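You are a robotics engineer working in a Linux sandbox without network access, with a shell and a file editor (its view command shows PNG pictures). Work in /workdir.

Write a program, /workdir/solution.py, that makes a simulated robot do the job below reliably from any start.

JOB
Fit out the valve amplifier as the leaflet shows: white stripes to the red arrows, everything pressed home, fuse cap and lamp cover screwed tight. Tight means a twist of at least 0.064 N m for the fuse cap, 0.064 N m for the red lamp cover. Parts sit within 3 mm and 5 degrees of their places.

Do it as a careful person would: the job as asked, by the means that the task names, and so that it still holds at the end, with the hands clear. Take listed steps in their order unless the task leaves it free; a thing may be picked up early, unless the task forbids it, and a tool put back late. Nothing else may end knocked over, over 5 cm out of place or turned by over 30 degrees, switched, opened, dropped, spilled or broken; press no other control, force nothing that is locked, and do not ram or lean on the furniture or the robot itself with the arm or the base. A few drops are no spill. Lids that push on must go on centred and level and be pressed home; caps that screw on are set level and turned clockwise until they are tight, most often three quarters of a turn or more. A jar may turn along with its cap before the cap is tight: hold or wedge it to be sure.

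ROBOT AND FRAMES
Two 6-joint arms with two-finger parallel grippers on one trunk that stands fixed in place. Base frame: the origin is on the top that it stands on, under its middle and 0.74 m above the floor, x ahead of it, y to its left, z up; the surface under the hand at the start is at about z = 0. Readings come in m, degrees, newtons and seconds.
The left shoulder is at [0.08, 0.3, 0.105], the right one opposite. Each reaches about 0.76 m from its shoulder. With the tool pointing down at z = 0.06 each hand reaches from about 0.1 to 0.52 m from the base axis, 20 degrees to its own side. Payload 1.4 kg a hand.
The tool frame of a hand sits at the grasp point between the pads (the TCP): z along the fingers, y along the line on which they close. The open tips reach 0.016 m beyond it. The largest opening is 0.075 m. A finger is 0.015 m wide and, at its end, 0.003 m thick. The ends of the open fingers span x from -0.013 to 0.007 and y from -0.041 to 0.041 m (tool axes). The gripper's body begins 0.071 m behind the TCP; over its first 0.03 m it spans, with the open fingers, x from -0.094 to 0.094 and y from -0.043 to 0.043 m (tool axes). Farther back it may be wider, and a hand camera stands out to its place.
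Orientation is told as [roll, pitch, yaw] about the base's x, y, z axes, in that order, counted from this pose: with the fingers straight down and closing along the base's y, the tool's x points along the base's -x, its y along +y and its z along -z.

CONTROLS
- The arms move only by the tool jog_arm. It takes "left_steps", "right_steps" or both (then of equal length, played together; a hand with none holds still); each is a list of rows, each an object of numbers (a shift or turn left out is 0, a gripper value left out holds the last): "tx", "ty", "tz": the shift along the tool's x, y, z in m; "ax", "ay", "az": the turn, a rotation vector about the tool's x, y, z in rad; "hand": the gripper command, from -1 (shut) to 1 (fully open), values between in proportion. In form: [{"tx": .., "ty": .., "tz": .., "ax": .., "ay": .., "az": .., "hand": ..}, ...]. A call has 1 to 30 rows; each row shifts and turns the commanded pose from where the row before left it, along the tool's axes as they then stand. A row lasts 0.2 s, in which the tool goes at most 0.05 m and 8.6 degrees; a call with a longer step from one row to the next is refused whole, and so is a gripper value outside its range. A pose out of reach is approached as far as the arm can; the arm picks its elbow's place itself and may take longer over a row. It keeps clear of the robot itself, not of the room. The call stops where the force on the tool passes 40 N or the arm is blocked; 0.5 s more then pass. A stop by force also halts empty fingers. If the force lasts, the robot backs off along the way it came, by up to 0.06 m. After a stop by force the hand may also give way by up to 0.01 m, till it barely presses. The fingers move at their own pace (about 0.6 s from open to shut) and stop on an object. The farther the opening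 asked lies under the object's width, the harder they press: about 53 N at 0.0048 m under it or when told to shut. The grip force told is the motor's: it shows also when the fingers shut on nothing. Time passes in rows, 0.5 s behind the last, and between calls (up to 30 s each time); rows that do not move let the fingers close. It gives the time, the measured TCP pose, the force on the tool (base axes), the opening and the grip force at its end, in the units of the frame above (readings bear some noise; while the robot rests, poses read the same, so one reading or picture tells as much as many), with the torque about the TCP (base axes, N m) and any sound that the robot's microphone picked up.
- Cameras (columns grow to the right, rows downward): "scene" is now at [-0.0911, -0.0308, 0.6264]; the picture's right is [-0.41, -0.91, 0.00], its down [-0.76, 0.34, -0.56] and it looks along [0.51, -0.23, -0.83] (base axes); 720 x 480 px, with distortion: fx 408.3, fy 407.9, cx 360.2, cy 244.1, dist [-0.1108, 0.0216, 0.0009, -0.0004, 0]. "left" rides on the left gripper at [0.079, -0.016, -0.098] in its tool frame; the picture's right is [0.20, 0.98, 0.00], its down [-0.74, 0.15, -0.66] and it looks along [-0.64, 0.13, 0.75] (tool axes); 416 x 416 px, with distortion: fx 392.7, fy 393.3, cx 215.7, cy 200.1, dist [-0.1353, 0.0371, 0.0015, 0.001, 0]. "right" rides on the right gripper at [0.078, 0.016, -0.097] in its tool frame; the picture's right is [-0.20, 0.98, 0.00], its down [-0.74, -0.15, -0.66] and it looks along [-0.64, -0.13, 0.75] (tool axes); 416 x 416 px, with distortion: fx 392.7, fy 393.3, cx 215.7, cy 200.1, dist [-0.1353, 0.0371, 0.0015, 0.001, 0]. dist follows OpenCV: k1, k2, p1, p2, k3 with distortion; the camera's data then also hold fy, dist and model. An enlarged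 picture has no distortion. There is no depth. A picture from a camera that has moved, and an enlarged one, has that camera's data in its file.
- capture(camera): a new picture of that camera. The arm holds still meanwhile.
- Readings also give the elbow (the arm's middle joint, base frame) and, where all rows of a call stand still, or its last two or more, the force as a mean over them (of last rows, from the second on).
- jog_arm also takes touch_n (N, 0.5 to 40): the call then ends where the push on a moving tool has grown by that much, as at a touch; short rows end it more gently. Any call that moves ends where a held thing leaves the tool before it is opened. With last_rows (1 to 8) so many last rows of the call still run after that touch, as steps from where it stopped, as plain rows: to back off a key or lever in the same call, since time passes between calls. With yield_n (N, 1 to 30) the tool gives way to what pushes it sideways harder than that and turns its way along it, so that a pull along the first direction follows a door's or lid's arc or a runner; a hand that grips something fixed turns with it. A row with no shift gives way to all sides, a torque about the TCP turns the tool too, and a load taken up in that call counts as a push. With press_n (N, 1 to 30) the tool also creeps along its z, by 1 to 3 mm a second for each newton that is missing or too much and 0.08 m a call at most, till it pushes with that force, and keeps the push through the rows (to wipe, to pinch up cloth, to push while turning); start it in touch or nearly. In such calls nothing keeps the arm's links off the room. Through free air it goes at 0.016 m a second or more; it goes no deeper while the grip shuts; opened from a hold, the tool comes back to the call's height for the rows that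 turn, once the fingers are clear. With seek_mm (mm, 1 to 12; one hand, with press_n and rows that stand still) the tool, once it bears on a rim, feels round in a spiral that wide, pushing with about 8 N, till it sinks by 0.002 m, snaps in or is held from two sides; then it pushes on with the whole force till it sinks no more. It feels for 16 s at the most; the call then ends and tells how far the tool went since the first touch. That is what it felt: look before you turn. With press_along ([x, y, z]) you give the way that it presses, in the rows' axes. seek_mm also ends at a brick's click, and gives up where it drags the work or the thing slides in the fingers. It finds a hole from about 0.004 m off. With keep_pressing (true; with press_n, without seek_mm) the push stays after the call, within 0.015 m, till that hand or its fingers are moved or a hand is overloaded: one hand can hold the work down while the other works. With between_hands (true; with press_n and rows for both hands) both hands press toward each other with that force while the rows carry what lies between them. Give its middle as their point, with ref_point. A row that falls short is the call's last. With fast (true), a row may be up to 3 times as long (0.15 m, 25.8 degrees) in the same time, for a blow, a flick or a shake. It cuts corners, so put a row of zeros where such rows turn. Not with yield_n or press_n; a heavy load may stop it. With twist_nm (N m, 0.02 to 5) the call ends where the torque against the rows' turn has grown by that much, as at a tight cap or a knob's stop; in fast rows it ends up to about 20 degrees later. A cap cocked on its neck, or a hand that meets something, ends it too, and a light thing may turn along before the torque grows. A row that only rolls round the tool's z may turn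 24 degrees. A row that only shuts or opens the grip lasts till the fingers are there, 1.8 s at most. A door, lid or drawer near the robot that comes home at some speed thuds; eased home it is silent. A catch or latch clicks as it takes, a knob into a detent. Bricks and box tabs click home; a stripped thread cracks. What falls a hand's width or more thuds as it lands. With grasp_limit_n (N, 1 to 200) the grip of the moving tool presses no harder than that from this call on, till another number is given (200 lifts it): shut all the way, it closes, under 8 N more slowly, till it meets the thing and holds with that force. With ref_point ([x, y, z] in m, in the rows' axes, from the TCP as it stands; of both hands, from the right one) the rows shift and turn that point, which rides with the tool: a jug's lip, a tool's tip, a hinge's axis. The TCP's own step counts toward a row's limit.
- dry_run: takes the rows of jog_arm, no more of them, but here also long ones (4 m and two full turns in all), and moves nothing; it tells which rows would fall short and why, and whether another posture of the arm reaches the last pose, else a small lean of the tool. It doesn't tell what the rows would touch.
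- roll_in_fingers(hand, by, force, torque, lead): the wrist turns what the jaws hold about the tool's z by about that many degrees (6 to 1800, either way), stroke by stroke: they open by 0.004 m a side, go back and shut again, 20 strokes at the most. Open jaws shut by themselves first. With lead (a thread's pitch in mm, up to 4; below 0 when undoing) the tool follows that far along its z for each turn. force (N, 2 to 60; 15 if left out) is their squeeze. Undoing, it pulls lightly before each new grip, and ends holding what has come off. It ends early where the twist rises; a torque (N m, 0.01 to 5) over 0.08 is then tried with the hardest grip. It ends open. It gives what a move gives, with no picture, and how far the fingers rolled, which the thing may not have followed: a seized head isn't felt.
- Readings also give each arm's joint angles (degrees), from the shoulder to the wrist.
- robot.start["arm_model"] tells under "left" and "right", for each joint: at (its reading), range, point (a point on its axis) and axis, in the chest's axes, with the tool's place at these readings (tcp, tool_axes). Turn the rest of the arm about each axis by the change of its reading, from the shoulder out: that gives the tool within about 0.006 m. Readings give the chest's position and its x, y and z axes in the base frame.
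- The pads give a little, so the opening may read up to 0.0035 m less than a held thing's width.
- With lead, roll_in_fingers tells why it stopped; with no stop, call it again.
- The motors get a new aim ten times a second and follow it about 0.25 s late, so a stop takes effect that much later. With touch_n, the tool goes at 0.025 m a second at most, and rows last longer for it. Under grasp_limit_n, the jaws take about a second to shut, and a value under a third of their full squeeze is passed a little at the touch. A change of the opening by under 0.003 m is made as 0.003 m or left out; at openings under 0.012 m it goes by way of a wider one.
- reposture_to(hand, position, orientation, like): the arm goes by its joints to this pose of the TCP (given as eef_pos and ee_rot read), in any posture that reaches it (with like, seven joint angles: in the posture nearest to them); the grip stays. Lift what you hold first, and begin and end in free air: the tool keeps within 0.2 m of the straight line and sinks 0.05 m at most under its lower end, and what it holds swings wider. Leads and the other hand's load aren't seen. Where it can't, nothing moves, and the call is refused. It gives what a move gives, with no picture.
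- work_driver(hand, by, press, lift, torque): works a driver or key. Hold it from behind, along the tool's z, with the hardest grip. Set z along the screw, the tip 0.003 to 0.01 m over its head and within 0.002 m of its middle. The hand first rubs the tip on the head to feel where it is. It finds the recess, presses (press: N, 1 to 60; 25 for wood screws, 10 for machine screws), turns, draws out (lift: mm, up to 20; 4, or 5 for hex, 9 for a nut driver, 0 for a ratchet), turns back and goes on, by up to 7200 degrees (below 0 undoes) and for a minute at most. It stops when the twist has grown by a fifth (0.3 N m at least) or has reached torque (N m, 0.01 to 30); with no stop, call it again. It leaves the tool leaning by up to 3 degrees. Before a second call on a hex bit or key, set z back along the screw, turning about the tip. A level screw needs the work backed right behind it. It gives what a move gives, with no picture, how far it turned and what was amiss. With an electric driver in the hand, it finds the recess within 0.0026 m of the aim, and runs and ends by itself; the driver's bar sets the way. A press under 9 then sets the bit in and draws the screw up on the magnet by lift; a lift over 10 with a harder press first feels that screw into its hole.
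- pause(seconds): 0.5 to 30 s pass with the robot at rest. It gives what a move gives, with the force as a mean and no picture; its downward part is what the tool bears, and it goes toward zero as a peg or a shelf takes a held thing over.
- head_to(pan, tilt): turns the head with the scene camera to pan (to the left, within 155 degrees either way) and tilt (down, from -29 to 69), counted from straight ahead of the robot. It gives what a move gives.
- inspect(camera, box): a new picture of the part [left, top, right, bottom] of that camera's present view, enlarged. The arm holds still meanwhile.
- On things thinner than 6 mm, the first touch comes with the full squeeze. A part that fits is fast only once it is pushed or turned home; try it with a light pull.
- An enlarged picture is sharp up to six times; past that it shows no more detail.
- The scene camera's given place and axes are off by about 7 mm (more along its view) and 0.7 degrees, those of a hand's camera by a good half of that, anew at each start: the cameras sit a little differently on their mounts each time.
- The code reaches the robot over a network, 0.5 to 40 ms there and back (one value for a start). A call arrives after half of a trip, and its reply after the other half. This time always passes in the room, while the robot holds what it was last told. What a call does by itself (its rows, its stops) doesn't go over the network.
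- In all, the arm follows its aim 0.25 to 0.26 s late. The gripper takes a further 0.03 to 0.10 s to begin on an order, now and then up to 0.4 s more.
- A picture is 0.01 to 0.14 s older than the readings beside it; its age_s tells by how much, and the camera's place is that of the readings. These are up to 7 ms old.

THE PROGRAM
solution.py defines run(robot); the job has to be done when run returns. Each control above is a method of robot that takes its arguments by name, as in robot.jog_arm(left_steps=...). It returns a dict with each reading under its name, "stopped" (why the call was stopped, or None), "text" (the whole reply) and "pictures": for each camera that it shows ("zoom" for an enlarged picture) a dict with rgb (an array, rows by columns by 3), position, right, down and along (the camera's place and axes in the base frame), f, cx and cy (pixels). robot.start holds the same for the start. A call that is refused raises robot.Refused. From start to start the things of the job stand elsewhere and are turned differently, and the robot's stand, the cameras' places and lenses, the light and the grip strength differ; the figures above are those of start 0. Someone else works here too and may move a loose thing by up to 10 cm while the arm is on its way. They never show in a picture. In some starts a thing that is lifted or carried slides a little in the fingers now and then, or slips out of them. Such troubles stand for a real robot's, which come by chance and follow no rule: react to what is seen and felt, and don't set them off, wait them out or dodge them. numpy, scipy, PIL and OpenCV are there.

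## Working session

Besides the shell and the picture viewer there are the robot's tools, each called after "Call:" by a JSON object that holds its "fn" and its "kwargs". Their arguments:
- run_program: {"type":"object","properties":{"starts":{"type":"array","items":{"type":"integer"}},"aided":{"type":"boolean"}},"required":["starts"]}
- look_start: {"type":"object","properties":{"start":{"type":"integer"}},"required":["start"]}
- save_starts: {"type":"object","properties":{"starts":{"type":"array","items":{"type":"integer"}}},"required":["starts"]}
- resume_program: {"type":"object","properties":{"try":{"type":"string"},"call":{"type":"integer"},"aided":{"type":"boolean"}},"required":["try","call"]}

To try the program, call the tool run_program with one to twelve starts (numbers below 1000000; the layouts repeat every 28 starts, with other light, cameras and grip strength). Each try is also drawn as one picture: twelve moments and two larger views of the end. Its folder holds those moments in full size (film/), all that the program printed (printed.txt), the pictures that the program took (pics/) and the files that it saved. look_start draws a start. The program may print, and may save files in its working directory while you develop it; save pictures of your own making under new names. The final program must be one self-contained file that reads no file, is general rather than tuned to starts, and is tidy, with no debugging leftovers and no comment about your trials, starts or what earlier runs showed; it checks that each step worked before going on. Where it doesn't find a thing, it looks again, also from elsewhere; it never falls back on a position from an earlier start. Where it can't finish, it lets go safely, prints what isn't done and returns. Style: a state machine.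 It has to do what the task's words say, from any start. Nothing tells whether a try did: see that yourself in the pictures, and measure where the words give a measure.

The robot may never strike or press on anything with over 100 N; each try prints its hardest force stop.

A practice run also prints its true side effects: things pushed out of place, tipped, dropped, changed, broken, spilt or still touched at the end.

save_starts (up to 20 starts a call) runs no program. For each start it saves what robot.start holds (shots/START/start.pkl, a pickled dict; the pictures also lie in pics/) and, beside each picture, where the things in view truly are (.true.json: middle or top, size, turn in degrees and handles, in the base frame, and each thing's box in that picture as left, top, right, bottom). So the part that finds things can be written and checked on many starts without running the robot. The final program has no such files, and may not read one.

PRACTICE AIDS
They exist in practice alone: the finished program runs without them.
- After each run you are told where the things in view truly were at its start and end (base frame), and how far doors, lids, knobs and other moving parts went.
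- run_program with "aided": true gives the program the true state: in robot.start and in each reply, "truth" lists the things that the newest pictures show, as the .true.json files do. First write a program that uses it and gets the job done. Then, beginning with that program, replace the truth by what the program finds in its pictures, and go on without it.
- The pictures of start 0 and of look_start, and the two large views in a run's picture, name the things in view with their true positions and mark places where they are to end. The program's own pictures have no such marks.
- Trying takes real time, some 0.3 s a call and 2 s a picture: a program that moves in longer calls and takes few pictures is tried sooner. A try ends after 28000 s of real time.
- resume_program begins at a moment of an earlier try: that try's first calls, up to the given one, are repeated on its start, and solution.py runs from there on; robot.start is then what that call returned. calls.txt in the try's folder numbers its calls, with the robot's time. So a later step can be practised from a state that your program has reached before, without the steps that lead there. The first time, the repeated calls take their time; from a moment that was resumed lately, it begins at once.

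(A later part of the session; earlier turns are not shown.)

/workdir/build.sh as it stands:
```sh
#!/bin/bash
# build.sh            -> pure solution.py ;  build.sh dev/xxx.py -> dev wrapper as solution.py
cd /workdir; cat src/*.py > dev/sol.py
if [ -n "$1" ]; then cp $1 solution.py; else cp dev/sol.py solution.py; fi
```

```bash
cd /workdir; cat src/80* src/85*
```

```text
# ----------------------------------------------------------------------------
# Moving the arms about, and looking
# ----------------------------------------------------------------------------

class Arms:
    """Moves one arm at a time among all that is known, with the other one parked."""

    def __init__(self, rig, bench):
        self.rig, self.bench = rig, bench
        self.side, self.held, self.grip = "right", None, None
        self.unexplored = [box(bench.chassis, (-0.2, -0.6, -0.1), (0.5, 0.6, 0.11))]

    def router(self, side, opening):
        on_tool, other = hand_spheres(side, opening), other_side(side)
        if self.held and side == self.side:
            spheres = self.held.spheres()
            on_tool = np.vstack([on_tool, np.column_stack([apply(self.grip, spheres[:, :3]), spheres[:, 3]])])
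        return Router(side, self.bench.obstacles([self.held]) + self.unexplored + arm_solids(other, self.rig.joints(other)), on_tool)

    def move(self, side, goal, opening=None):
        router = self.router(side, min(self.rig.width(side), opening or FULL_OPENING))
        self.rig.jog(side, router.rows(router.route(self.rig.joints(side), goal)), opening, fast=True)

    def park(self, side):
        if sweep(self.rig.joints(side), PARK) > 1:
            self.move(side, PARK)

    def park_both(self):
        for side in (self.side, other_side(self.side)):
            self.park(side)

    def can_reach(self, goal):
        try:
            self.router(self.side, self.rig.width(self.side)).route(self.rig.joints(self.side), goal)
        except Trouble:
            return False
        return True

    def travel(self, side, goal, opening=None):
        self.park(other_side(side))
        self.side = side
        self.move(side, goal, opening)

    def postures(self):
        return {side: self.rig.joints(side) for side in SIDES}

    def follow(self):
        """Brings the held part's pose up to date; returns the tool's."""
        tool = self.rig.tool(self.side)
        self.held.frame = tool @ self.grip
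        return tool

    def views(self, side, point, distances):
        """Postures in which the hand's camera looks at a point from clear air, and its poses there."""
        swing, slope, roll, distance = (grid.ravel() for grid in np.meshgrid(
            heading(circle(18)), np.array([5, 20, 35, 48]) * DEG, heading(circle(18)), distances))
        turns = axis_turn(2, swing) @ axis_turn(1, slope) @ axis_turn(2, roll) @ TOOL_DOWN
        cameras = pose(turns, point + distance[:, None] * (0.12 * turns[..., 1] - turns[..., 2]))
        joints = joints_for(side, cameras @ inverse(self.rig.calibration.mount(side)))
        good = np.flatnonzero(joint_margin(joints) > 6 * DEG)
        good = good[empty_hand(side, FULL_OPENING, self.bench.obstacles() + self.unexplored).gaps(joints[good]) > 0.025]
        return joints[good], cameras[good]


class Eyes:
    """Keeps the bench and the calibration up to date from pictures."""

    def __init__(self, rig, bench, arms):
        self.rig, self.bench, self.arms = rig, bench, arms
        self.gains = {camera: np.ones(3) for camera in rig.lenses}
        self.unseen = np.zeros((0, 3))

    def screens(self, camera, without=(), fixtures=None):
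        rig, solids = self.rig, list(self.bench.fixtures() if fixtures is None else fixtures)
        solids += [solid for part in self.bench.parts if part.sure and part not in without for solid in part.solids()]
        solids += [solid for side in SIDES if side != camera for solid in arm_solids(side, rig.joints(side))]
        fingers = [corners for side in SIDES for corners in finger_corners(rig.tool(side), rig.width(side))]
        return Screens([solid.corners() for solid in solids] + fingers)

    def sight(self, picture, without=(), fixtures=None):
        screens = self.screens(picture.camera, without, fixtures)
        gains = white_balance(picture, self.bench.chassis, screens)
        if gains is not None:
            self.gains[picture.camera] = gains
        return Sight(picture, self.gains[picture.camera], screens)

    def register(self, picture, reach):
        """Takes in the marks of the chassis that a picture shows; returns how many."""
        return self.rig.calibration.take_in(picture, self.screens(picture.camera), reach)

    # Calibrating

    def calibrate(self):
        rig, bench = self.rig, self.bench
        rig.turn_head(bench.chassis[:3, 3])
        corners = apply(bench.chassis, [(x, y, DECK_Z) for x in (-0.09, 0.09) for y in (-0.17, 0.17)])
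        if not self.register(rig.look_closely("scene", corners), 0.025):
            raise Trouble("the chassis does not show clearly")
        for side in SIDES:
            bench.move_chassis(rig.calibration.chassis)
            self.calibrate_arm(side)
        rig.calibration.fix_chassis()
        bench.move_chassis(rig.calibration.chassis)

    def calibrate_arm(self, side):
        """Looks at the chassis in postures that differ as much as they can."""
        rig, used, pictures, good = self.rig, [], [], 0
        for y in (0.1, -0.1, 0.05, -0.05, 0.0, 0.1, -0.1, 0.05, -0.05):
            joints, cameras = self.arms.views(side, apply(self.bench.chassis, (0, y + 0.03 * SIDES[side], DECK_Z)), (0.22, 0.28, 0.36))
            if len(joints) and good < 5:
                novelty = np.min([np.minimum(abs(joints - before)[:, 3:], 50 * DEG).sum(1) for before in used], 0) if used else 0
                best = np.argmin(8 * cameras[:, 2, 3] + 4 * cameras[:, 2, 2] + sweep(joints, rig.joints(side)) / 10 - novelty / (30 * DEG))
                used.append(joints[best])
                self.arms.travel(side, joints[best], FULL_OPENING)
                pictures.append(rig.look(side))
                good += self.register(pictures[-1], 0.025) > 0
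        self.arms.park(side)
        rig.calibration.take_in_fingertips(pictures + [rig.look(side)], rig.width(side))
        if good < 2:
            raise Trouble(f"the {side} hand's camera does not find the chassis")

    # Finding parts

    def survey(self):
        """Goes over the whole mat with the head's camera."""
        rig, bench, wide, tiles = self.rig, self.bench, [], []
        for y in np.arange(-0.39, 0.6, 0.225):
            wide.append(rig.turn_head(apply(bench.chassis, (0, y, 0))))
            for x in (-0.23, 0, 0.24):
                tile = rig.look_closely("scene", apply(bench.chassis, [(x + u, y + v, 0.02) for u in (-0.12, 0.12) for v in (-0.113, 0.113)]), 0.05)
                if tile:
                    self.register(tile, 0.012)
                    tiles.append(tile)
        rig.calibration.head_moved()
        for picture in wide + tiles:
            rig.calibration.locate(picture)
        sights = [self.sight(picture, fixtures=bench.fixtures()[:-4]) for picture in wide + tiles]
        bench.rack = fit_outline(sights, bench.rack, board_outline(RACK_HALF, RACK_TOP), "wood")
        bench.tray = fit_outline(sights, bench.tray, board_outline(TRAY_HALF, TRAY_TOP), "wood")
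        bench.leaflet = fit_outline(sights, bench.leaflet, leaflet_outline, "pale")
        sights, screens = sights[len(wide):], self.screens("scene")
        for sight in sights:
            sight.screens = screens
        bench.rack = max((fit_rack(sight, bench.rack, 0.008) for sight in sights), key=lambda fit: fit[1])[0]
        self.arms.unexplored, self.unseen = [], bench.ground_cells()
        self.take_stock(sights)

    def take_stock(self, sights):
        """Adds the parts that show to the bench, in the place of doubtful ones, and strikes off the ground that was seen."""
        bench = self.bench
        bench.parts = [part for part in bench.parts if part.sure or not any(sight.sees(part.middle) for sight in sights)]
        fuse = find_fuse(sights, bench) if bench.missing(FUSE) else None
        bench.parts += [fuse] if fuse else []
        for part in find_parts(sights, bench, [kind for kind in KINDS if kind is not FUSE or bench.missing(FUSE)]):
            if not any(overlap(part, other) or overlap(other, part) for other in bench.parts):
                bench.parts.append(part)
        ranked = sorted(bench.parts, key=lambda part: -part.quality - part.fitted)
        bench.parts = [part for kind in KINDS for part in [part for part in ranked if part.kind is kind][:kind.count]]
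        for sight in sights:
            pixels = sight.picture.project(self.unseen)
            bare = (sight.share(pixels, COLOURS.index("ground")) > 0.6) | (sight.picture.camera != "scene")
            self.unseen = self.unseen[~(bare & sight.picture.holds(pixels, 25) & sight.sees(self.unseen))]

    def search(self):
        """Looks with a hand's camera at the likeliest ground not yet seen; returns whether there was any."""
        rig, bench = self.rig, self.bench
        sure = [solid for part in bench.parts if part.sure for solid in part.solids()]
        while len(self.unseen):
            weights = bench.chance_of_parts(self.unseen) * (gaps(sure, self.unseen[:, None], 0.006, floor=False) > 0)
            for part in bench.parts:
                weights += (not part.sure) * 5 * (np.linalg.norm(self.unseen - part.middle, axis=1) < 0.025)
            apart = np.linalg.norm(self.unseen[:, None] - self.unseen, axis=-1)
            centre = np.argmax((apart < 0.07) @ weights)
            if weights[apart[centre] < 0.07].sum() < 2:
                break
            target, near, choices = self.unseen[centre], apart[centre] < 0.16, []
            screens = Screens([solid.corners() for solid in bench.fixtures() + sure])
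            for side in SIDES:
                joints, cameras = self.arms.views(side, target, (0.24, 0.32))
                effort = sweep(joints, rig.joints(side)) / 60 + 0.1 * (side != self.arms.side)
                for index in np.argsort(effort + cameras[:, 2, 2])[:120:2]:
                    pixels = rig.lenses[side].project(self.unseen[near], cameras[index])
                    shows = rig.lenses[side].holds(pixels, 30) & (pixels[:, 1] < 280) & ~screens.hide(cameras[index, :3, 3], self.unseen[near])
                    choices.append((weights[near] @ shows * np.exp(-effort[index]), side, joints[index]))
            gain, side, joints = max(choices, key=lambda choice: choice[0], default=(0, None, None))
            if gain > 1:
                self.arms.travel(side, joints, FULL_OPENING)
                picture = rig.look(side)
                self.register(picture, 0.008)
                self.take_stock([self.sight(picture)])
                self.unseen = self.unseen[np.linalg.norm(self.unseen - target, axis=1) > 0.02]
                return True
            self.unseen = self.unseen[apart[centre] > 0.04]
        return False

    # Looking at one part

    def check(self, part):
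        """Fits a resting part to the hand's picture; one that is not there any more is looked for nearby or else given up."""
        bench, picture = self.bench, self.rig.look(self.arms.side)
        self.register(picture, 0.008)
        sight = self.sight(picture, [part])
        if part.in_rack:
            bench.rack = fit_rack(sight, bench.rack, 0.008)[0]
        part.quality = refit(sight, bench, part)
        if not part.sure:
            bench.parts.remove(part)
            self.take_stock([sight])
            raise Trouble(f"no {part.kind.name} shows where it was expected")

    def examine(self, part):
        """Looks at a part from where its end shows."""
        rig, choices = self.rig, []
        ends = part.point(np.array([-0.002, part.kind.length + 0.002]))
        screens = Screens([solid.corners() for solid in self.bench.obstacles([part])])
        for side in SIDES:
            joints, cameras = self.arms.views(side, part.middle, (0.2, 0.27))
            facing = unit(cameras[:, :3, 3] - part.middle) @ part.frame[:3, 2]
            costs = sweep(joints, rig.joints(side)) / 15 + (side != self.arms.side) + 6 * abs(abs(facing) - 0.65)
            for index in np.argsort(costs)[:40]:
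                hidden = screens.hide(cameras[index, :3, 3], np.vstack([part.corners(), ends[int(facing[index] > 0)] + 0.011 * circle(32)]))
                choices.append((costs[index] + 8 * hidden.mean(), side, joints[index]))
        if not choices:
            raise Trouble(f"there is no good view of the {part.kind.name}")
        _, side, joints = sorted(choices, key=lambda choice: choice[0])[min(5 * part.setbacks, len(choices) - 1)]
        self.arms.travel(side, joints, FULL_OPENING)
        self.check(part)

    def look_in_hand(self, slide, target=None, level=None):
        """Measures how the part sits between the fingers, with its foot on the level if that is known.

        Returns the sight, which also takes in the target.
        """
        arms, rig, part = self.arms, self.rig, self.arms.held
        arms.follow()
        picture = rig.look(arms.side)
        if target is not None:
            self.register(picture, 0.006)
        tool = arms.follow()
        if part.kind.length < 0.05:
            picture = rig.look_closely(arms.side, np.vstack([part.corners()] + ([] if target is None else [target])), 0.012) or picture
        sight = self.sight(picture, [part])
        self.agreement = fit_held([sight], part, tool, slide)
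        if level is not None:
            ray = part.frame[:3, 3] - sight.eye
            part.frame = shifted(part.frame, ray * (level - part.frame[2, 3]) / ray[2])
        self.stripe_shows = bool(part.kind.stripe) and find_stripe(sight, part)
        arms.grip = inverse(tool) @ part.frame
        sight.screens = self.screens(arms.side, fixtures=[])
        return sight

    def find_holder(self, sight, kind, place):
        """Where the foot of a holder on the deck shows."""
        foot, _ = fit_resting([sight], self.bench, kind, place, UP, 0.002)
        return foot

    def confirm(self, part):
        """Makes sure that a part has stayed in its seat."""
        picture = self.rig.look(self.arms.side)
        self.register(picture, 0.006)


# ----------------------------------------------------------------------------
# Taking parts, putting them down and fitting them
# ----------------------------------------------------------------------------

GENTLE_SQUEEZE, FULL_SQUEEZE = 20.0, 200.0
HOLE_PLAY = 0.0008
TIGHT_TWIST, MOST_TURNS = 0.15, 3


def pinched(kind, grip):
    """How a part sits in the tool's frame once the pads have centred it and squared it up."""
    foot, axis = grip[:3, 3], grip[:3, 2].copy()
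    crosswise = abs(axis[1]) < 0.6
    height = np.clip((np.array([0, 0, TIP_Z - 0.005]) - foot) @ axis, 0, kind.length) if crosswise else kind.length / 2
    pinch = (foot + height * axis) * (1, 0, 1)
    axis = unit(axis * (1, not crosswise, 1))
    return along_axis(axis, pinch - height * axis, grip[:3, 0]), height


def search_pattern(play):
    """Offsets in widening rings, so close that a hole with that play cannot be missed."""
    return np.concatenate([np.zeros((3, 3))] + [1.5 * play * ring * circle(6 * ring) for ring in (1, 2)])


class Hands:
    """The work of the hand that holds a part."""

    def __init__(self, rig, bench, arms, eyes):
        self.rig, self.bench, self.arms, self.eyes = rig, bench, arms, eyes
        self.opening, self.width = FULL_OPENING, 0.0

    def settle_at(self, tool, speed=0.06, tolerance=0.0015):
        """Glides to a pose and makes up for what the arm stays short of it."""
        rig, side = self.rig, self.arms.side
        lead = rig.lead_toward(side, tool)
        rig.glide(side, tool, speed, lead)
        if np.linalg.norm(rig.tool(side)[:3, 3] - tool[:3, 3]) > tolerance:
            rig.glide(side, tool, speed, np.clip(lead + joints_for(side, tool) - rig.joints(side), -3 * JOINT_LAG, 3 * JOINT_LAG))

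    def squeeze(self, kind):
        self.rig.set_fingers(self.arms.side, 0.0, GENTLE_SQUEEZE if kind.length < 0.05 and kind is not KNOB else FULL_SQUEEZE)

    def take(self, part, pick):
        rig, arms, side = self.rig, self.arms, pick.side
        self.opening = pick.opening
        if abs(rig.aim[side] - pick.opening) > 0.002:
            rig.set_fingers(side, pick.opening)
        rig.glide(side, shifted(pick.tool, 0.7 * pick.way))
        self.settle_at(pick.tool)
        self.squeeze(part.kind)
        grip, height = pinched(part.kind, inverse(rig.tool(side)) @ part.frame)
        self.width = rig.width(side)
        if not part.kind.radius_at(height) < self.width < pick.opening - 0.003:
            raise Trouble(f"the fingers did not close on the {part.kind.name}")
        arms.held, arms.grip = part, grip

    def holds(self):
        return self.arms.held is not None and self.rig.width(self.arms.side) > 0.6 * self.width

    def make_sure_of_hold(self):
        if not self.holds():
            raise Trouble(f"the {self.arms.held.kind.name} has slipped out of the fingers")

    def lift(self, straight):
        """Draws the part straight up by so much, or else takes the best way into the clear."""
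        rig, side = self.rig, self.arms.side
        tool = rig.tool(side)
        way = straight * UP if straight else way_off(rig.calibration, self.arms.router(side, self.width), tool, HOVER)[0]
        rig.glide(side, shifted(tool, way), 0.06)
        self.arms.follow()
        self.make_sure_of_hold()

    def let_go(self):
        rig, arms, part = self.rig, self.arms, self.arms.held
        rig.ease(arms.side)
        rig.set_fingers(arms.side, self.opening)
        arms.held = None
        self.back_off(part)

    def back_off(self, part):
        rig, side = self.rig, self.arms.side
        tool = rig.tool(side)
        way, _ = way_from(rig.calibration, self.bench, part, side, self.opening, tool)
        rig.glide(side, shifted(tool, way))

    def aim(self, place, frame, slide, level=None):
        """Looks at the held part and its place; returns the pose in which it is to end there."""
        bench, part, foot = self.bench, self.arms.held, frame[:3, 3]
        self.make_sure_of_hold()
        if isinstance(place, Rest):
            sight = self.eyes.look_in_hand(slide, level=level)
            if place.hole:
                bench.rack = fit_rack(sight, bench.rack, 0.008)[0]
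                foot = bench.hole_near(foot)
        else:
            post = np.array([*foot[:2], DECK_Z])
            sight = self.eyes.look_in_hand(slide, post + 0.01 * np.vstack([circle(4), 2.5 * UP]), level)
            if place.holder:
                foot = foot + self.eyes.find_holder(sight, place.holder, post) - post
        keyed = isinstance(place, Seat) and part.kind.stripe
        return along_axis(frame[:3, 2], foot, (frame if keyed else part.frame)[:3, 0])

    def line_up(self, place, frame):
        """Moves the part until it shows right over its place; returns the pose in which it is to end."""
        rig, arms = self.rig, self.arms
        for slide in (0.004, 0.002, 0.002):
            frame = self.aim(place, frame, slide)
            column = shifted(frame @ inverse(arms.grip), np.linspace(place.lift, 0, 4)[:, None] * UP)
            step = step_between(rig.tool(arms.side), column[0])
            room = room_for(rig.calibration, empty_hand(arms.side, self.width, self.bench.obstacles([arms.held])), column)
            if room.min() < 0 or np.linalg.norm(step[3:]) > 30 * DEG:
                raise Trouble(f"the {arms.held.kind.name} sits too differently in the fingers")
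            if np.linalg.norm(step[:3]) < 0.005 and np.linalg.norm(step[3:]) < 5 * DEG:
                break
            rig.glide(arms.side, column[0])
        return frame

    def feed_in(self, place, frame, rim, play):
        """Feels for the way past a rim in light touches, then lowers the part to its pose."""
        rig, arms, descent, clearance = self.rig, self.arms, None, 0.004
        for attempt, offset in enumerate(search_pattern(play)):
            above = shifted(frame, offset + (rim + clearance - frame[2, 3]) * UP) @ inverse(arms.grip)
            descent = descent or Descent(rig, arms.side, arms.grip[:3, 3], above)
            descent.hover_at(above, play / 2)
            if descent.sink(clearance + 0.005) < 0.0022 and descent.sink(rim - 0.005 - frame[2, 3], 0.04) < 0.004:
                return
            if attempt < 2:
                frame, clearance = self.aim(place, frame, 0.002, rim), 0.002
                descent.point = arms.grip[:3, 3]
        raise Trouble(f"the {arms.held.kind.name} does not go in")

    def put_down(self, rest, frame):
        arms, part = self.arms, self.arms.held
        frame = self.line_up(rest, frame)
        if rest.hole:
            self.feed_in(rest, frame, RACK_TOP, HOLE_PLAY)
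        else:
            self.settle_at(shifted(frame, -0.0015 * UP) @ inverse(arms.grip), 0.04, 0.004)
        self.make_sure_of_hold()
        arms.follow()
        part.move_to(frame[:3, 3], frame[:3, 2])
        self.let_go()

    def press_home(self, seat):
        """Pushes until the part snaps in, if it is one that does, and has come down to its level."""
        rig, arms = self.rig, self.arms
        for force in seat.push + np.array([0, 4, 8]):
            rig.push(arms.side, arms.grip[:3, 3], force)
            self.make_sure_of_hold()
            arms.follow()
            if "snap" in rig.heard if seat.push > 10 else arms.held.frame[2, 3] < seat.level + 0.003:
                return
        raise Trouble(f"the {arms.held.kind.name} does not go home")

    def insert(self, seat, frame):
        part = self.arms.held
        frame = self.line_up(seat, frame)
        if part.kind.stripe and not part.stripe_seen:
            raise Trouble(f"the stripe of the {part.kind.name} does not show")
        self.rig.heard = ""
        self.feed_in(seat, frame, seat.rim, seat.play)
        self.press_home(seat)
        return frame

    def screw_tight(self, seat):
        """Turns a cap clockwise, in strokes as long as the arm has room for, until it resists."""
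        rig, arms, side, part = self.rig, self.arms, self.arms.side, self.arms.held
        rig.ease(side)
        tool = arms.follow()
        axis, spins = pose(place=part.frame[:3, 3]), np.arange(-30, 31) * 8 * DEG
        tools = axis @ spun(spins) @ inverse(axis) @ tool
        tight_spots = np.flatnonzero(room_for(rig.calibration, empty_hand(side, self.opening, self.bench.obstacles([part])), tools) < 0.002)
        first, last = tight_spots[tight_spots < 30].max(initial=-1) + 1, tight_spots[tight_spots > 30].min(initial=61) - 1
        if last - first < 4:
            raise Trouble(f"there is no room to turn the {part.kind.name}")
        at, turned = 30, 0.0
        while turned < MOST_TURNS * 2 * np.pi:
            if at > first:
                stroke = joints_for(side, shifted(tools[first:at][::-1], -0.003 * UP))
                if rig.jog(side, stroke, twist_nm=TIGHT_TWIST)["stopped"]:
                    return
                turned += spins[at] - spins[first]
            rig.set_fingers(side, self.opening)
            rig.jog(side, joints_for(side, np.concatenate([tools[first + 1:last:2], tools[[last, last]]])), fast=True)
            self.squeeze(part.kind)
            self.make_sure_of_hold()
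            at = last
        raise Trouble(f"the {part.kind.name} does not get tight")
```

```bash
cd /workdir; cat src/90* dev/wrap.py dev/rec.py dev/w_sub.py dev/w_data.py; cat /tmp/w/v3.py; ls /tmp/w runs
```

```text
# ----------------------------------------------------------------------------
# The job
# ----------------------------------------------------------------------------

MOST_SETBACKS, MOST_SETBACKS_OF_SEAT, MOST_LEGS = 40, 8, 90


class State(enum.Enum):
    """Each state is worked by the job's method of that name, which returns the next state."""

    PREPARE = "prepare"
    SURVEY = "survey"
    SEARCH = "search"
    CHOOSE = "choose"
    APPROACH = "approach"
    GRASP = "grasp"
    CARRY = "carry"
    SET_DOWN = "set_down"
    INSERT = "insert"
    FASTEN = "fasten"
    CONFIRM = "confirm"
    RECOVER = "recover"
    FINISH = "finish"
    DONE = "done"


class Job:
    def __init__(self, robot):
        self.rig, self.seats = Rig(robot), leaflet_seats()
        self.bench = self.arms = self.eyes = self.hands = None
        self.seat = self.plan = self.pick = self.place = self.frame = None
        self.may_seat, self.calibrated, self.failed_in = False, False, None
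        self.setbacks = self.legs = 0

    def run(self):
        state = State.PREPARE
        while state is not State.DONE:
            try:
                state = getattr(self, state.value)()
            except Trouble as trouble:
                print(f"{state.value}: {trouble}")
                self.setbacks += 1
                self.failed_in = self.failed_in if state is State.RECOVER else state
                state = State.RECOVER if self.setbacks < MOST_SETBACKS else State.FINISH

    @property
    def part(self):
        return self.plan.part

    def future_solids(self, seats):
        return [solid for seat in seats if not seat.done for solid in Part(seat.kind, seat.frame(self.bench.chassis)).solids()]

    def plan_for(self, part, seat):
        return Plan(self.rig.calibration, self.bench, part, [seat], self.future_solids(self.seats))

    # Getting to know the bench

    def prepare(self):
        rig = self.rig
        place = find_chassis(rig.lenses["scene"])
        for y in (0.0, -0.3, 0.3):
            place = place or find_chassis(rig.turn_head(np.array([0.35, y, 0.0])))
        if place is None:
            print("The chassis is nowhere to be seen.")
            return State.FINISH
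        rig.calibration.place_chassis(*place)
        self.bench = Bench(rig.calibration.chassis)
        self.arms = Arms(rig, self.bench)
        self.eyes = Eyes(rig, self.bench, self.arms)
        self.hands = Hands(rig, self.bench, self.arms, self.eyes)
        self.arms.park_both()
        self.eyes.calibrate()
        self.calibrated = True
        return State.SURVEY

    def survey(self):
        self.arms.park_both()
        self.eyes.survey()
        return State.SEARCH

    def search(self):
        wanted = any(self.bench.missing(seat.kind) for seat in self.seats if not seat.done)
        return State.SEARCH if wanted and self.eyes.search() else State.CHOOSE

    # Choosing what to do next

    def choose(self):
        open_seats = [seat for seat in self.seats if not seat.done]
        due = [seat for seat in open_seats if seat.step == open_seats[0].step and seat.setbacks < MOST_SETBACKS_OF_SEAT]
        if not due or self.legs > MOST_LEGS:
            return State.FINISH
        self.seat = min(due, key=lambda seat: seat.setbacks // 2)
        for part in self.bench.loose():
            if part.sure and not part.safe and self.gets_shut_in(part) and self.move_aside(part):
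                return State.APPROACH
        parts = self.bench.loose(self.seat.kind)
        if not parts:
            self.seat.setbacks += 3
            return State.SURVEY
        choices = []
        for part in parts:
            plan = self.plan_for(part, self.seat)
            pick = plan.pick(True, self.arms.postures())
            if pick and pick.cost < HOPELESS:
                choices.append((pick.cost + part.setbacks + 5 * (not part.sure), plan, pick))
        if choices:
            _, self.plan, self.pick = min(choices, key=lambda choice: choice[0])
            self.may_seat = True
            return State.APPROACH
        self.seat.setbacks += 1
        near = [(min(np.linalg.norm(other.middle - part.middle) for part in parts), other) for other in self.bench.loose()]
        for distance, other in sorted(near, key=lambda entry: entry[0]):
            if 0 < distance < 0.12 and self.move_aside(other):
                return State.APPROACH
        return State.CHOOSE

    def gets_shut_in(self, part):
        """Whether the parts that are fitted before this one would leave no good hold on it; it is asked only once."""
        own = [seat for seat in self.seats if seat.kind is part.kind and not seat.done]
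        part.safe = True
        if not own:
            return False
        before = self.future_solids([seat for seat in self.seats if seat.step <= own[0].step and own != [seat]])
        if gaps(before, part.middle[None] + 0.05 * UP, 0.09, floor=False) > 0.05:
            return False
        ways = Reaches(self.rig.calibration, self.bench.obstacles([part]) + before, [rest_of(part)[0]], grasps_of(part.kind), 0.3)
        return ways.cost.min(initial=np.inf) > 1.1

    def move_aside(self, part):
        """Plans to bring a part to a good rest before its turn; returns whether that can be done."""
        self.plan = self.plan_for(part, next(seat for seat in self.seats if seat.kind is part.kind and not seat.done))
        self.may_seat = False
        self.pick = self.plan.pick(False, self.arms.postures())
        return self.pick is not None and self.pick.cost < HOPELESS

    # One leg of a part's way

    def approach(self):
        """Looks at the part from just short of the hold, until the best hold is the one that the hand is at."""
        rig, arms, part = self.rig, self.arms, self.part
        self.legs += 1
        for _ in range(4):
            if part.kind is SHIELD and not part.oriented:
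                self.eyes.examine(part)
            else:
                hover = shifted(self.pick.tool, self.pick.way)
                arms.travel(self.pick.side, joints_for(self.pick.side, hover), self.pick.opening)
                self.eyes.check(part)
            self.pick = self.plan.pick(self.may_seat, arms.postures())
            if self.pick is None:
                raise Trouble(f"there is no hold on the {part.kind.name}")
            step = step_between(rig.tool(arms.side), shifted(self.pick.tool, self.pick.way))
            if self.pick.side == arms.side and np.linalg.norm(step[:3]) < 0.02 and np.linalg.norm(step[3:]) < 20 * DEG:
                return State.GRASP
        raise Trouble(f"no hold on the {part.kind.name} stays good")

    def grasp(self):
        straight = 0.025 * (self.part.in_rack or self.part.in_stand)
        self.hands.take(self.part, self.pick)
        self.hands.lift(straight)
        self.eyes.look_in_hand(0.003)
        return State.CARRY

    def carry(self):
        arms = self.arms
        for self.place, self.frame in itertools.islice(self.plan.puts(arms.side, self.pick.opening, arms.grip, self.may_seat), 8):
            goal = joints_for(arms.side, shifted(self.frame, self.place.lift * UP) @ inverse(arms.grip))
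            if arms.can_reach(goal):
                arms.travel(arms.side, goal)
                return State.SET_DOWN if isinstance(self.place, Rest) else State.INSERT
        raise Trouble(f"there is no place for the {self.part.kind.name} as it is held")

    def set_down(self):
        self.hands.put_down(self.place, self.frame)
        return State.CHOOSE

    def insert(self):
        self.frame = self.hands.insert(self.seat, self.frame)
        return State.FASTEN if self.seat.kind in (CAP, COVER) else State.CONFIRM

    def fasten(self):
        self.hands.screw_tight(self.seat)
        return State.CONFIRM

    def confirm(self):
        self.part.frame = self.frame
        self.hands.let_go()
        self.eyes.confirm(self.part)
        self.part.fitted = self.seat.done = True
        return State.CHOOSE

    # When something has not worked

    def recover(self):
        rig, arms, hands = self.rig, self.arms, self.hands
        if not self.calibrated:
            return State.PREPARE if self.setbacks < 3 else State.FINISH
        if self.failed_in in (State.SURVEY, State.SEARCH, State.CHOOSE):
            return State.CHOOSE
        self.part.setbacks += 1
        self.seat.setbacks += self.may_seat
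        if hands.holds():
            if self.failed_in in (State.SET_DOWN, State.INSERT, State.FASTEN):
                arms.follow()
                hands.lift(max(self.frame[2, 3] + self.place.lift - self.part.frame[2, 3], 0.002))
            self.may_seat &= self.part.setbacks % 2 == 1
            self.eyes.look_in_hand(0.004)
            return State.CARRY
        if arms.held:
            self.bench.parts.remove(arms.held)
            arms.held = None
        if self.failed_in is not State.APPROACH:
            rig.set_fingers(arms.side, hands.opening)
            hands.back_off(self.part)
        lost = self.part not in self.bench.parts and self.bench.missing(self.part.kind)
        return State.SURVEY if lost else State.CHOOSE

    def finish(self):
        try:
            if self.hands and self.hands.holds():
                self.may_seat = False
                self.carry()
                self.set_down()
            if self.arms:
                self.arms.park_both()
        except Trouble as trouble:
            print(f"finish: {trouble}")
        for seat in self.seats:
            if not seat.done:
                print(f"Not done: step {seat.step}, a {seat.kind.name}.")
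        return State.DONE


def run(robot):
    Job(robot).run()
"""Dev harness: logs states, saves annotated pictures and a record of looks."""
import sys,time,pickle,warnings,traceback,os; sys.path.insert(0,'/workdir/dev'); warnings.simplefilter('ignore')
import sol
from sol import *
np.set_printoptions(precision=1,suppress=True,linewidth=220)
_f=open('log.txt','w'); _t=time.time(); J=[None]; TR=[[]]; TC=[None]; N=[0]
def L(*a): print('%4.0f'%(J[0].rig.reply['clock'] if J[0] else 0),*a,file=_f,flush=True)
def extra(r): return ' | '.join(l for l in r['text'].split('\n') if not l.startswith(('left_','right_','chest','head','clock','left joints','right joints','truth')))
def around(obj,name,after=None,before=None):
    f=getattr(obj,name)
    def g(*a,**k):
        s=before(*a,**k) if before else None
        r=f(*a,**k)
        if after: after(r,s,*a,**k)
        return r
    setattr(obj,name,g)
def ch(p): return apply(inverse(J[0].bench.chassis),p)*1000
def truth_of(part):
    if TC[0] is None or J[0].bench is None: return None
    G=J[0].bench.chassis@inverse(TC[0]); T=[(apply(G,t['centre']),t) for t in TR[0] if t['name']==part.kind.name and 'centre' in t]
    if not T: return None
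    c,t=min(T,key=lambda e:np.linalg.norm(e[0]-part.middle)); return c,wrap(t.get('yaw',0)*DEG+heading(G[:3,0])),t.get('tilt')
def vs(part):
    t=truth_of(part)
    return '' if t is None else 'err %s tyaw %.0f/%.0f ttilt %s'%((part.middle-t[0])*1000,t[1]/DEG,heading(part.frame[:3,0 if part.stands else 2])/DEG,t[2])
def line(im,p,pts,col,closed=False):
    px=p.project(pts)
    if px.min()>-3000: cv2.polylines(im,[np.round((px*2+.5)*16).astype(np.int32)],closed,col,1,cv2.LINE_AA,4)
def outline(im,p,kind,frame,col):
    for h in (0,kind.length) if not kind.stripe else (.002,.014,.033,kind.length):
        line(im,p,apply(frame,kind.radius_at(h)*circle(24)+h*UP),col,True)
    if kind.stripe: line(im,p,apply(frame,[(.0143,0,.012),(.0143,0,.016)]),(0,0,255))
def shot(tag,sight,part,**k):
    N[0]+=1; p=sight.picture; im=cv2.resize(p.rgb[...,::-1].copy(),None,fx=2,fy=2,interpolation=cv2.INTER_CUBIC)
    outline(im,p,part.kind,part.frame,(0,255,0)); cv2.putText(im,'%d %s %s'%(N[0],tag,part.kind.name),(5,22),0,.7,(0,255,255),2)
    os.makedirs('m',exist_ok=True); cv2.imwrite('m/%03d.jpg'%N[0],im); rig=J[0].rig; B=J[0].bench
    d=dict(p.__dict__); d['rgb']=cv2.imencode('.png',p.rgb)[1]
    pickle.dump(dict(tag=tag,pic=d,kind=part.kind.name,frame=part.frame,truth=truth_of(part),gains=J[0].eyes.gains[p.camera],joints={s:rig.joints(s) for s in SIDES},width={s:rig.width(s) for s in SIDES},
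      chassis=B.chassis,rack=B.rack,tray=B.tray,leaflet=B.leaflet,parts=[(q.kind.name,q.frame,q.quality,q.fitted) for q in B.parts if q is not part],**k),open('m/%03d.pkl'%N[0],'wb'))
    return '#%d'%N[0]
def harness(robot,steps=None,kinds=None):
    job=Job(robot); J[0]=job; rig=job.rig
    if steps:
        for s in job.seats: s.done=s.step not in steps or bool(kinds and s.kind not in kinds)
    def called(r,s,control,**k):
        if 'truth' in r and control in('capture','inspect'):
            TR[0]=r['truth']
            for t in r['truth']:
                if t['name']=='amplifier chassis': TC[0]=flat_pose(*t['centre'][:2],(t['yaw']+90)*DEG)@pose(place=(-.0045,.002,0))
        if r.get('stopped') or 'heard' in r['text'] or 'out of reach' in r['text']: L('   !',control,extra(r)[:300])
    around(rig,'call',called)
    for st in State:
        if st is State.DONE: continue
        def make(st,f):
            def g():
                t=time.process_time()
                try: r=f()
                except Trouble as e: L('TROUBLE in',st.value,':',e); raise
                B=job.bench; x=''
                if st in(State.SURVEY,State.SEARCH): x=str([(k.name,int(B.missing(k))) for k in KINDS if B.missing(k)])+' unseen %d'%len(job.eyes.unseen)
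                if st is State.CHOOSE and r is State.APPROACH: x='=== %s at %s stands %d may_seat %d cost %.1f %s'%(job.part.kind.name,ch(job.part.middle),job.part.stands,job.may_seat,job.pick.cost,job.pick.side)
                if st is State.CARRY: x='-> %s %s'%('SEAT' if isinstance(job.place,Seat) else 'hole' if job.place.hole else 'stand' if job.frame[2,2]>.8 else 'lay',ch(job.frame[:3,3]))+' toolz %s'%(rig.tool(job.arms.side)[:3,2]*100)
                L(st.value,'cpu %.1f'%(time.process_time()-t),x); return r
            return g
        setattr(job,st.value,make(st,getattr(job,st.value)))
    def refitted(r,s,sight,bench,part):
        if sight.picture.camera!='scene': L('   check',shot('check',sight,part,prior=s),'q %.2f'%r,'moved',(part.frame[:3,3]-s[:3,3])*1000,'stripe',int(part.stripe_seen),'or',int(part.oriented),vs(part))
    around(sol,'refit',refitted,lambda sight,bench,part:part.frame.copy())
    def looked(r,s,eyes,slide,target=None,level=None):
        part=eyes.arms.held; d=step_between(s,eyes.arms.grip)
        L('   inhand',shot('hand',r,part,prior=rig.tool(eyes.arms.side)@s,slide=slide,level=level),'a %.2f'%eyes.agreement,'stripe',int(eyes.stripe_shows),'d',d[:3]*1000,d[3:]/DEG,'foot',ch(part.frame[:3,3]),vs(part))
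    around(Eyes,'look_in_hand',looked,lambda eyes,*a,**k:eyes.arms.grip.copy())
    around(Eyes,'find_holder',lambda r,s,eyes,sight,kind,place:L('   holder',ch(r),'d',(r-place)*1000))
    def racked(r,s,sight,rack,reach):
        if sight.picture.camera!='scene': L('   rack n',r[1],'d',(r[0][:2,3]-rack[:2,3])*1000,'%.1f'%(heading((inverse(rack)@r[0])[:3,0])/DEG))
    around(sol,'fit_rack',racked)
    around(Descent,'sink',lambda r,s,d,depth,*a:L('   sink %.1f from'%(depth*1000),s,'miss',d.miss()*1000,'at',ch(apply(rig.tool(d.side),d.point)),'F',rig.force(d.side)),lambda d,*a:d.miss()*1000)
    around(rig,'push',lambda r,s,side,point,force:L('   push',force,'foot',ch(apply(rig.tool(side),point)),'F',rig.force(side)))
    around(Hands,'take',lambda r,s,h,part,pick:L('   take w %.1f'%(h.width*1000),'miss',step_between(pick.tool,rig.tool(pick.side))[:3]*1000,'F',rig.force(pick.side),'g',rig.reply[pick.side+'_grasp_force']))
    def confirmed(r,s,eyes,part): L('   CONFIRM',shot('confirm',eyes.sight(rig.lenses[eyes.arms.side],[part]),part),part.kind.name,vs(part))
    around(Eyes,'confirm',confirmed)
    return job
def go(job):
    try: job.run()
    except Exception: L(traceback.format_exc()); print('CRASH')
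    L('END real %.0f cpu %.0f'%(time.time()-_t,time.process_time()))
from data import *
KIND={k.name:k for k in KINDS+[FUSE_POST,LAMP_POST]}
def recs(pattern,tags=None,kinds=None):
    out=[]
    for f in sorted(glob.glob('/workdir/runs/'+pattern+'/m/*.pkl')):
        d=pickle.load(open(f,'rb'))
        if (tags and d['tag'] not in tags) or (kinds and not any(k in d['kind'] for k in kinds)): continue
        d['p']=thaw(d['pic']); d['name']=f.split('/')[3].replace('start','')+'#'+f[-7:-4]; out.append(d)
    return out
def bench_for(d):
    B=Bench(d['chassis']); B.rack,B.tray,B.leaflet=d['rack'],d['tray'],d['leaflet']; B.parts=[Part(KIND[n],f,quality=q,fitted=x) for n,f,q,x in d['parts']]; return B
def sight_for(d,B=None):
    B=B or bench_for(d); return Sight(d['p'],d['gains'],Screens(bodies_for(d,B,d['p'].camera)+[s.corners() for p in B.parts if p.sure for s in p.solids()]))
def unroll(p,frame,zr,half,res=.00008):
    """picture resampled on the plane through the axis that faces the camera"""
    F=along_axis(frame[:3,2],frame[:3,3],p.frame[:3,3]-frame[:3,3])
    z,y=np.meshgrid(np.arange(*zr,res),np.arange(-half,half,res))
    return np.ascontiguousarray(sample(p.rgb,p.project(apply(F,np.stack([0*y,y,z],-1))))[...,::-1])
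def overlay(d,kind,frame,s,size=460,text=''):
    p=d['p']; loc,_=CONTOURS[kind].edges(apply(inverse(frame),p.frame[:3,3]),max(kind.radius/MM/14,.4)); P=apply(frame,loc); ok=s.sees(P); px=p.project(P[ok] if ok.any() else P)
    c=(px.min(0)+px.max(0))/2; k=size/(np.ptp(px,axis=0).max()*1.15+10); M=np.array([[k,0,size/2-k*c[0]],[0,k,size/2-k*c[1]]])
    im=cv2.warpAffine(p.rgb[...,::-1].copy(),M,(size,size),flags=cv2.INTER_CUBIC); im=(255*(im/255)**.75).astype(np.uint8)
    for x in (px-c)*k+size/2: cv2.circle(im,tuple(np.round(x*16).astype(int)),12,(0,255,0),-1,cv2.LINE_AA,4)
    cv2.putText(im,d['name']+' '+text,(3,14),0,.45,(0,255,255)); return im
def shape_of(d):
    k=KIND[d['kind']]; return FUSE_IN_STAND if k is FUSE and abs(d['frame'][2,3]-TRAY_TOP)<.003 and d['tag']!='hand' else k
import sys; sys.path.insert(0,'/workdir/dev')
from wrap import *
def run(robot):
    sol.MOST_SETBACKS=5
    go(harness(robot,steps=(2,)))
import sys; sys.path.insert(0,'/workdir/dev')
from wrap import *
def run(robot):
    job=harness(robot); job.prepare(); job.survey()
    while job.search() is State.SEARCH: pass
    rig,arms,B,E=job.rig,job.arms,job.bench,job.eyes
    for t in robot.start['truth']:
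        if t['name'] in [k.name for k in KINDS]: L('truth',t['name'],t['centre'])
    for p in B.parts: L(p.kind.name,p.middle*1000,'%.2f'%p.quality)
    seen={}
    for part in sorted(B.parts,key=lambda p:p.middle[1]):
        key=(part.kind,part.stands); seen[key]=seen.get(key,0)+1
        if seen[key]>1+(part.kind in(SHORT,SHIELD)): continue
        screens=Screens([s.corners() for s in B.obstacles([part])]); choices=[]
        for side in SIDES:
            joints,cameras=arms.views(side,part.middle,(.18,.22))
            facing=unit(cameras[:,:3,3]-part.middle)@part.frame[:3,2]
            costs=sweep(joints,rig.joints(side))/15+(side!=arms.side)+8*abs(facing)+10*np.linalg.norm(cameras[:,:3,3]-part.middle,axis=1)
            for k in np.argsort(costs)[:30]: choices.append((costs[k]+8*screens.hide(cameras[k,:3,3],part.corners()+.001*UP).mean(),side,joints[k]))
        if not choices: continue
        _,side,q=min(choices,key=lambda c:c[0])
        try: arms.travel(side,q,FULL_OPENING)
        except Trouble as e: L(e); continue
        p=rig.look(side); E.register(p,.008); refit(E.sight(p,[part]),B,part)
        z=rig.look_closely(side,part.corners(),.008)
        if z: L('zoom',shot('zoom',E.sight(z,[part]),part))
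    for k in range(6):
        side='right'; post=apply(B.chassis,(*(FUSE_HOLDER,LAMP_HOLDER,SHAFTS[3])[k%3],DECK_Z))
        joints,cameras=arms.views(side,apply(B.chassis,(-.04,-.07,DECK_Z)),(.22,.26))
        i=np.argmin(-cameras[:,2,2]*3+(cameras[:,0,3] if k<3 else cameras[:,1,3])*5+sweep(joints,rig.joints(side))/30)
        if k%3==0: arms.travel(side,joints[i],FULL_OPENING); L('reg',E.register(rig.look(side),.008))
        z=rig.look_closely(side,post+.012*UP,.02)
        if z: shot('post',E.sight(z),Part((FUSE_POST,LAMP_POST,KNOB)[k%3],pose(place=post)))
    L('END real %.0f'%(time.time()-wrap._t) if 0 else 'END')
import sys; sys.path.insert(0,'/workdir/dev')
from rec import *
ims=[]
for d in sorted(recs('019*',['zoom','post'],sys.argv[1:]),key=lambda d:d['kind']):
    if d['tag']=='post' and 'knob' in d['kind']: continue
    k=shape_of(d); B=bench_for(d); s=sight_for(d,B)
    if d['tag']=='post': s.screens=Screens(bodies_for(d,B,d['p'].camera,False))
    P=Part(k,d['frame']); t=time.time(); F,q=fit_edges(s,k,P.frame,P.middle,resting_moves(.003)); t=time.time()-t
    txt='q%.2f %s'%(q,(Part(k,F).middle-P.middle)*1000); print(d['name'],d['kind'],txt,'%.2fs'%t); ims.append(overlay(d,k,F,s,375,txt))
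mont(ims[:25],'/tmp/a.png',5)
/tmp/w:
col.pkl
data.py
fuse.py
log.txt
mk.py
o1
o2
pol.py
pol2.py
s1.txt
s2.txt
sh.pkl
stripe.py
t.py
t0.py
t1.py
t10.py
t2.py
t3.py
t4.py
t5.py
t6.py
t7.py
t8.py
t9.py
tight.py
tips.pkl
tp.pkl
unseen.py
v1.py
v2.py
v3.py

runs:
003_start0
004_start0
004_start1
004_start2
004_start3
004_start4
004_start5
004_start6
004_start7
005_start0
006_start0
006_start2
007_start2
007_start8
008_start24
008_start8
009_start24
009_start25
009_start26
010_start2
010_start24
011_start14
011_start24
012_start12
012_start15
013_start0
013_start8
014_start0
014_start8
015_start1
015_start2
015_start5
015_start8
016_start10
016_start11
016_start12
016_start13
016_start14
016_start15
016_start16
016_start3
016_start4
016_start6
016_start7
016_start9
017_start17
017_start18
017_start19
017_start20
017_start21
017_start22
017_start23
017_start24
017_start25
017_start26
017_start27
018_start0
018_start2
018_start5
018_start9
019_start0
019_start13
019_start17
019_start2
```

```bash
cd /workdir; cp -r src bak/src_0920; ./build.sh dev/w_sub.py; rm -f /tmp/a.png; python3 /tmp/w/v3.py shield knob cover fuse bulb holder
```

```text
019_0#002 cream knob q0.55 [-4.   2.   4.2] 0.02s
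019_13#002 cream knob q0.61 [-3.5 -0.4  2.7] 0.02s
019_17#004 cream knob q0.71 [1.4 1.7 1.9] 0.01s
019_2#003 cream knob q0.43 [-4.   2.4  3.7] 0.02s
019_0#004 fuse cap q0.65 [-4.5 -0.4  3.8] 0.01s
019_13#004 fuse cap q0.61 [-3.3 -1.   3. ] 0.01s
019_17#005 fuse cap q0.61 [-0.1  0.4  1. ] 0.01s
019_2#005 fuse cap q0.51 [-0.   1.2  1.9] 0.01s
019_0#011 fuse holder q0.71 [0.4 0.9 1.1] 0.02s
019_0#014 fuse holder q0.68 [-0.   0.9  0.6] 0.02s
019_13#014 fuse holder q0.62 [ 1.  -0.4  0.6] 0.02s
019_13#017 fuse holder q0.76 [-0.9  0.8  1.2] 0.02s
019_17#012 fuse holder q0.63 [-2.   0.3 -1.2] 0.02s
019_17#015 fuse holder q0.68 [-0.8  0.6  1.1] 0.02s
019_2#014 fuse holder q0.71 [1.  0.3 1.1] 0.02s
019_2#017 fuse holder q0.66 [ 1.3 -0.2  0.8] 0.02s
019_0#012 lamp holder q0.58 [0.8 0.6 0.3] 0.02s
019_0#015 lamp holder q0.66 [ 0.6  0.9 -1.4] 0.02s
019_13#015 lamp holder q0.00 [0. 0. 0.] 0.00s
019_13#018 lamp holder q0.66 [-0.9  1.3 -0.4] 0.02s
019_17#013 lamp holder q0.62 [-2.3  0.  -1.1] 0.02s
019_17#016 lamp holder q0.63 [-0.4  1.1 -0.6] 0.02s
019_2#015 lamp holder q0.00 [0. 0. 0.] 0.00s
019_2#018 lamp holder q0.65 [ 0.9 -0.8  0.2] 0.01s
019_0#006 pilot bulb q0.57 [-1.3 -0.5  1.1] 0.02s
019_13#005 pilot bulb q0.62 [-1.  -0.6  0.9] 0.02s
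019_17#001 pilot bulb q0.58 [-0.3  0.8  0.3] 0.02s
019_2#006 pilot bulb q0.59 [-0.9  0.4  1. ] 0.02s
019_13#001 red lamp cover q0.50 [ 0.3 -0.2  0.8] 0.01s
019_2#007 red lamp cover q0.56 [ 0.2 -1.1  3.2] 0.01s
019_0#001 valve shield q0.78 [ 0.8 -0.4  5.5] 0.02s
019_0#003 valve shield q0.60 [ 0.7 -2.   0.7] 0.02s
019_13#003 valve shield q0.60 [-0.4  1.   0.6] 0.02s
019_13#007 valve shield q0.72 [-0.4 -0.4  0.1] 0.02s
019_17#002 valve shield q0.54 [0.2 0.6 0.7] 0.02s
019_17#003 valve shield q0.65 [-0.1  0.4  0.1] 0.02s
019_2#004 valve shield q0.71 [ 0.1  0.2 -0.2] 0.02s
019_0#005 white fuse q0.75 [-0.8  0.6  0.2] 0.02s
019_13#006 white fuse q0.75 [-1.8  0.7  0.8] 0.02s
019_17#006 white fuse q0.71 [-0.8  1.1  0.1] 0.02s
019_2#008 white fuse q0.78 [0.7 0.5 0. ] 0.02s
```

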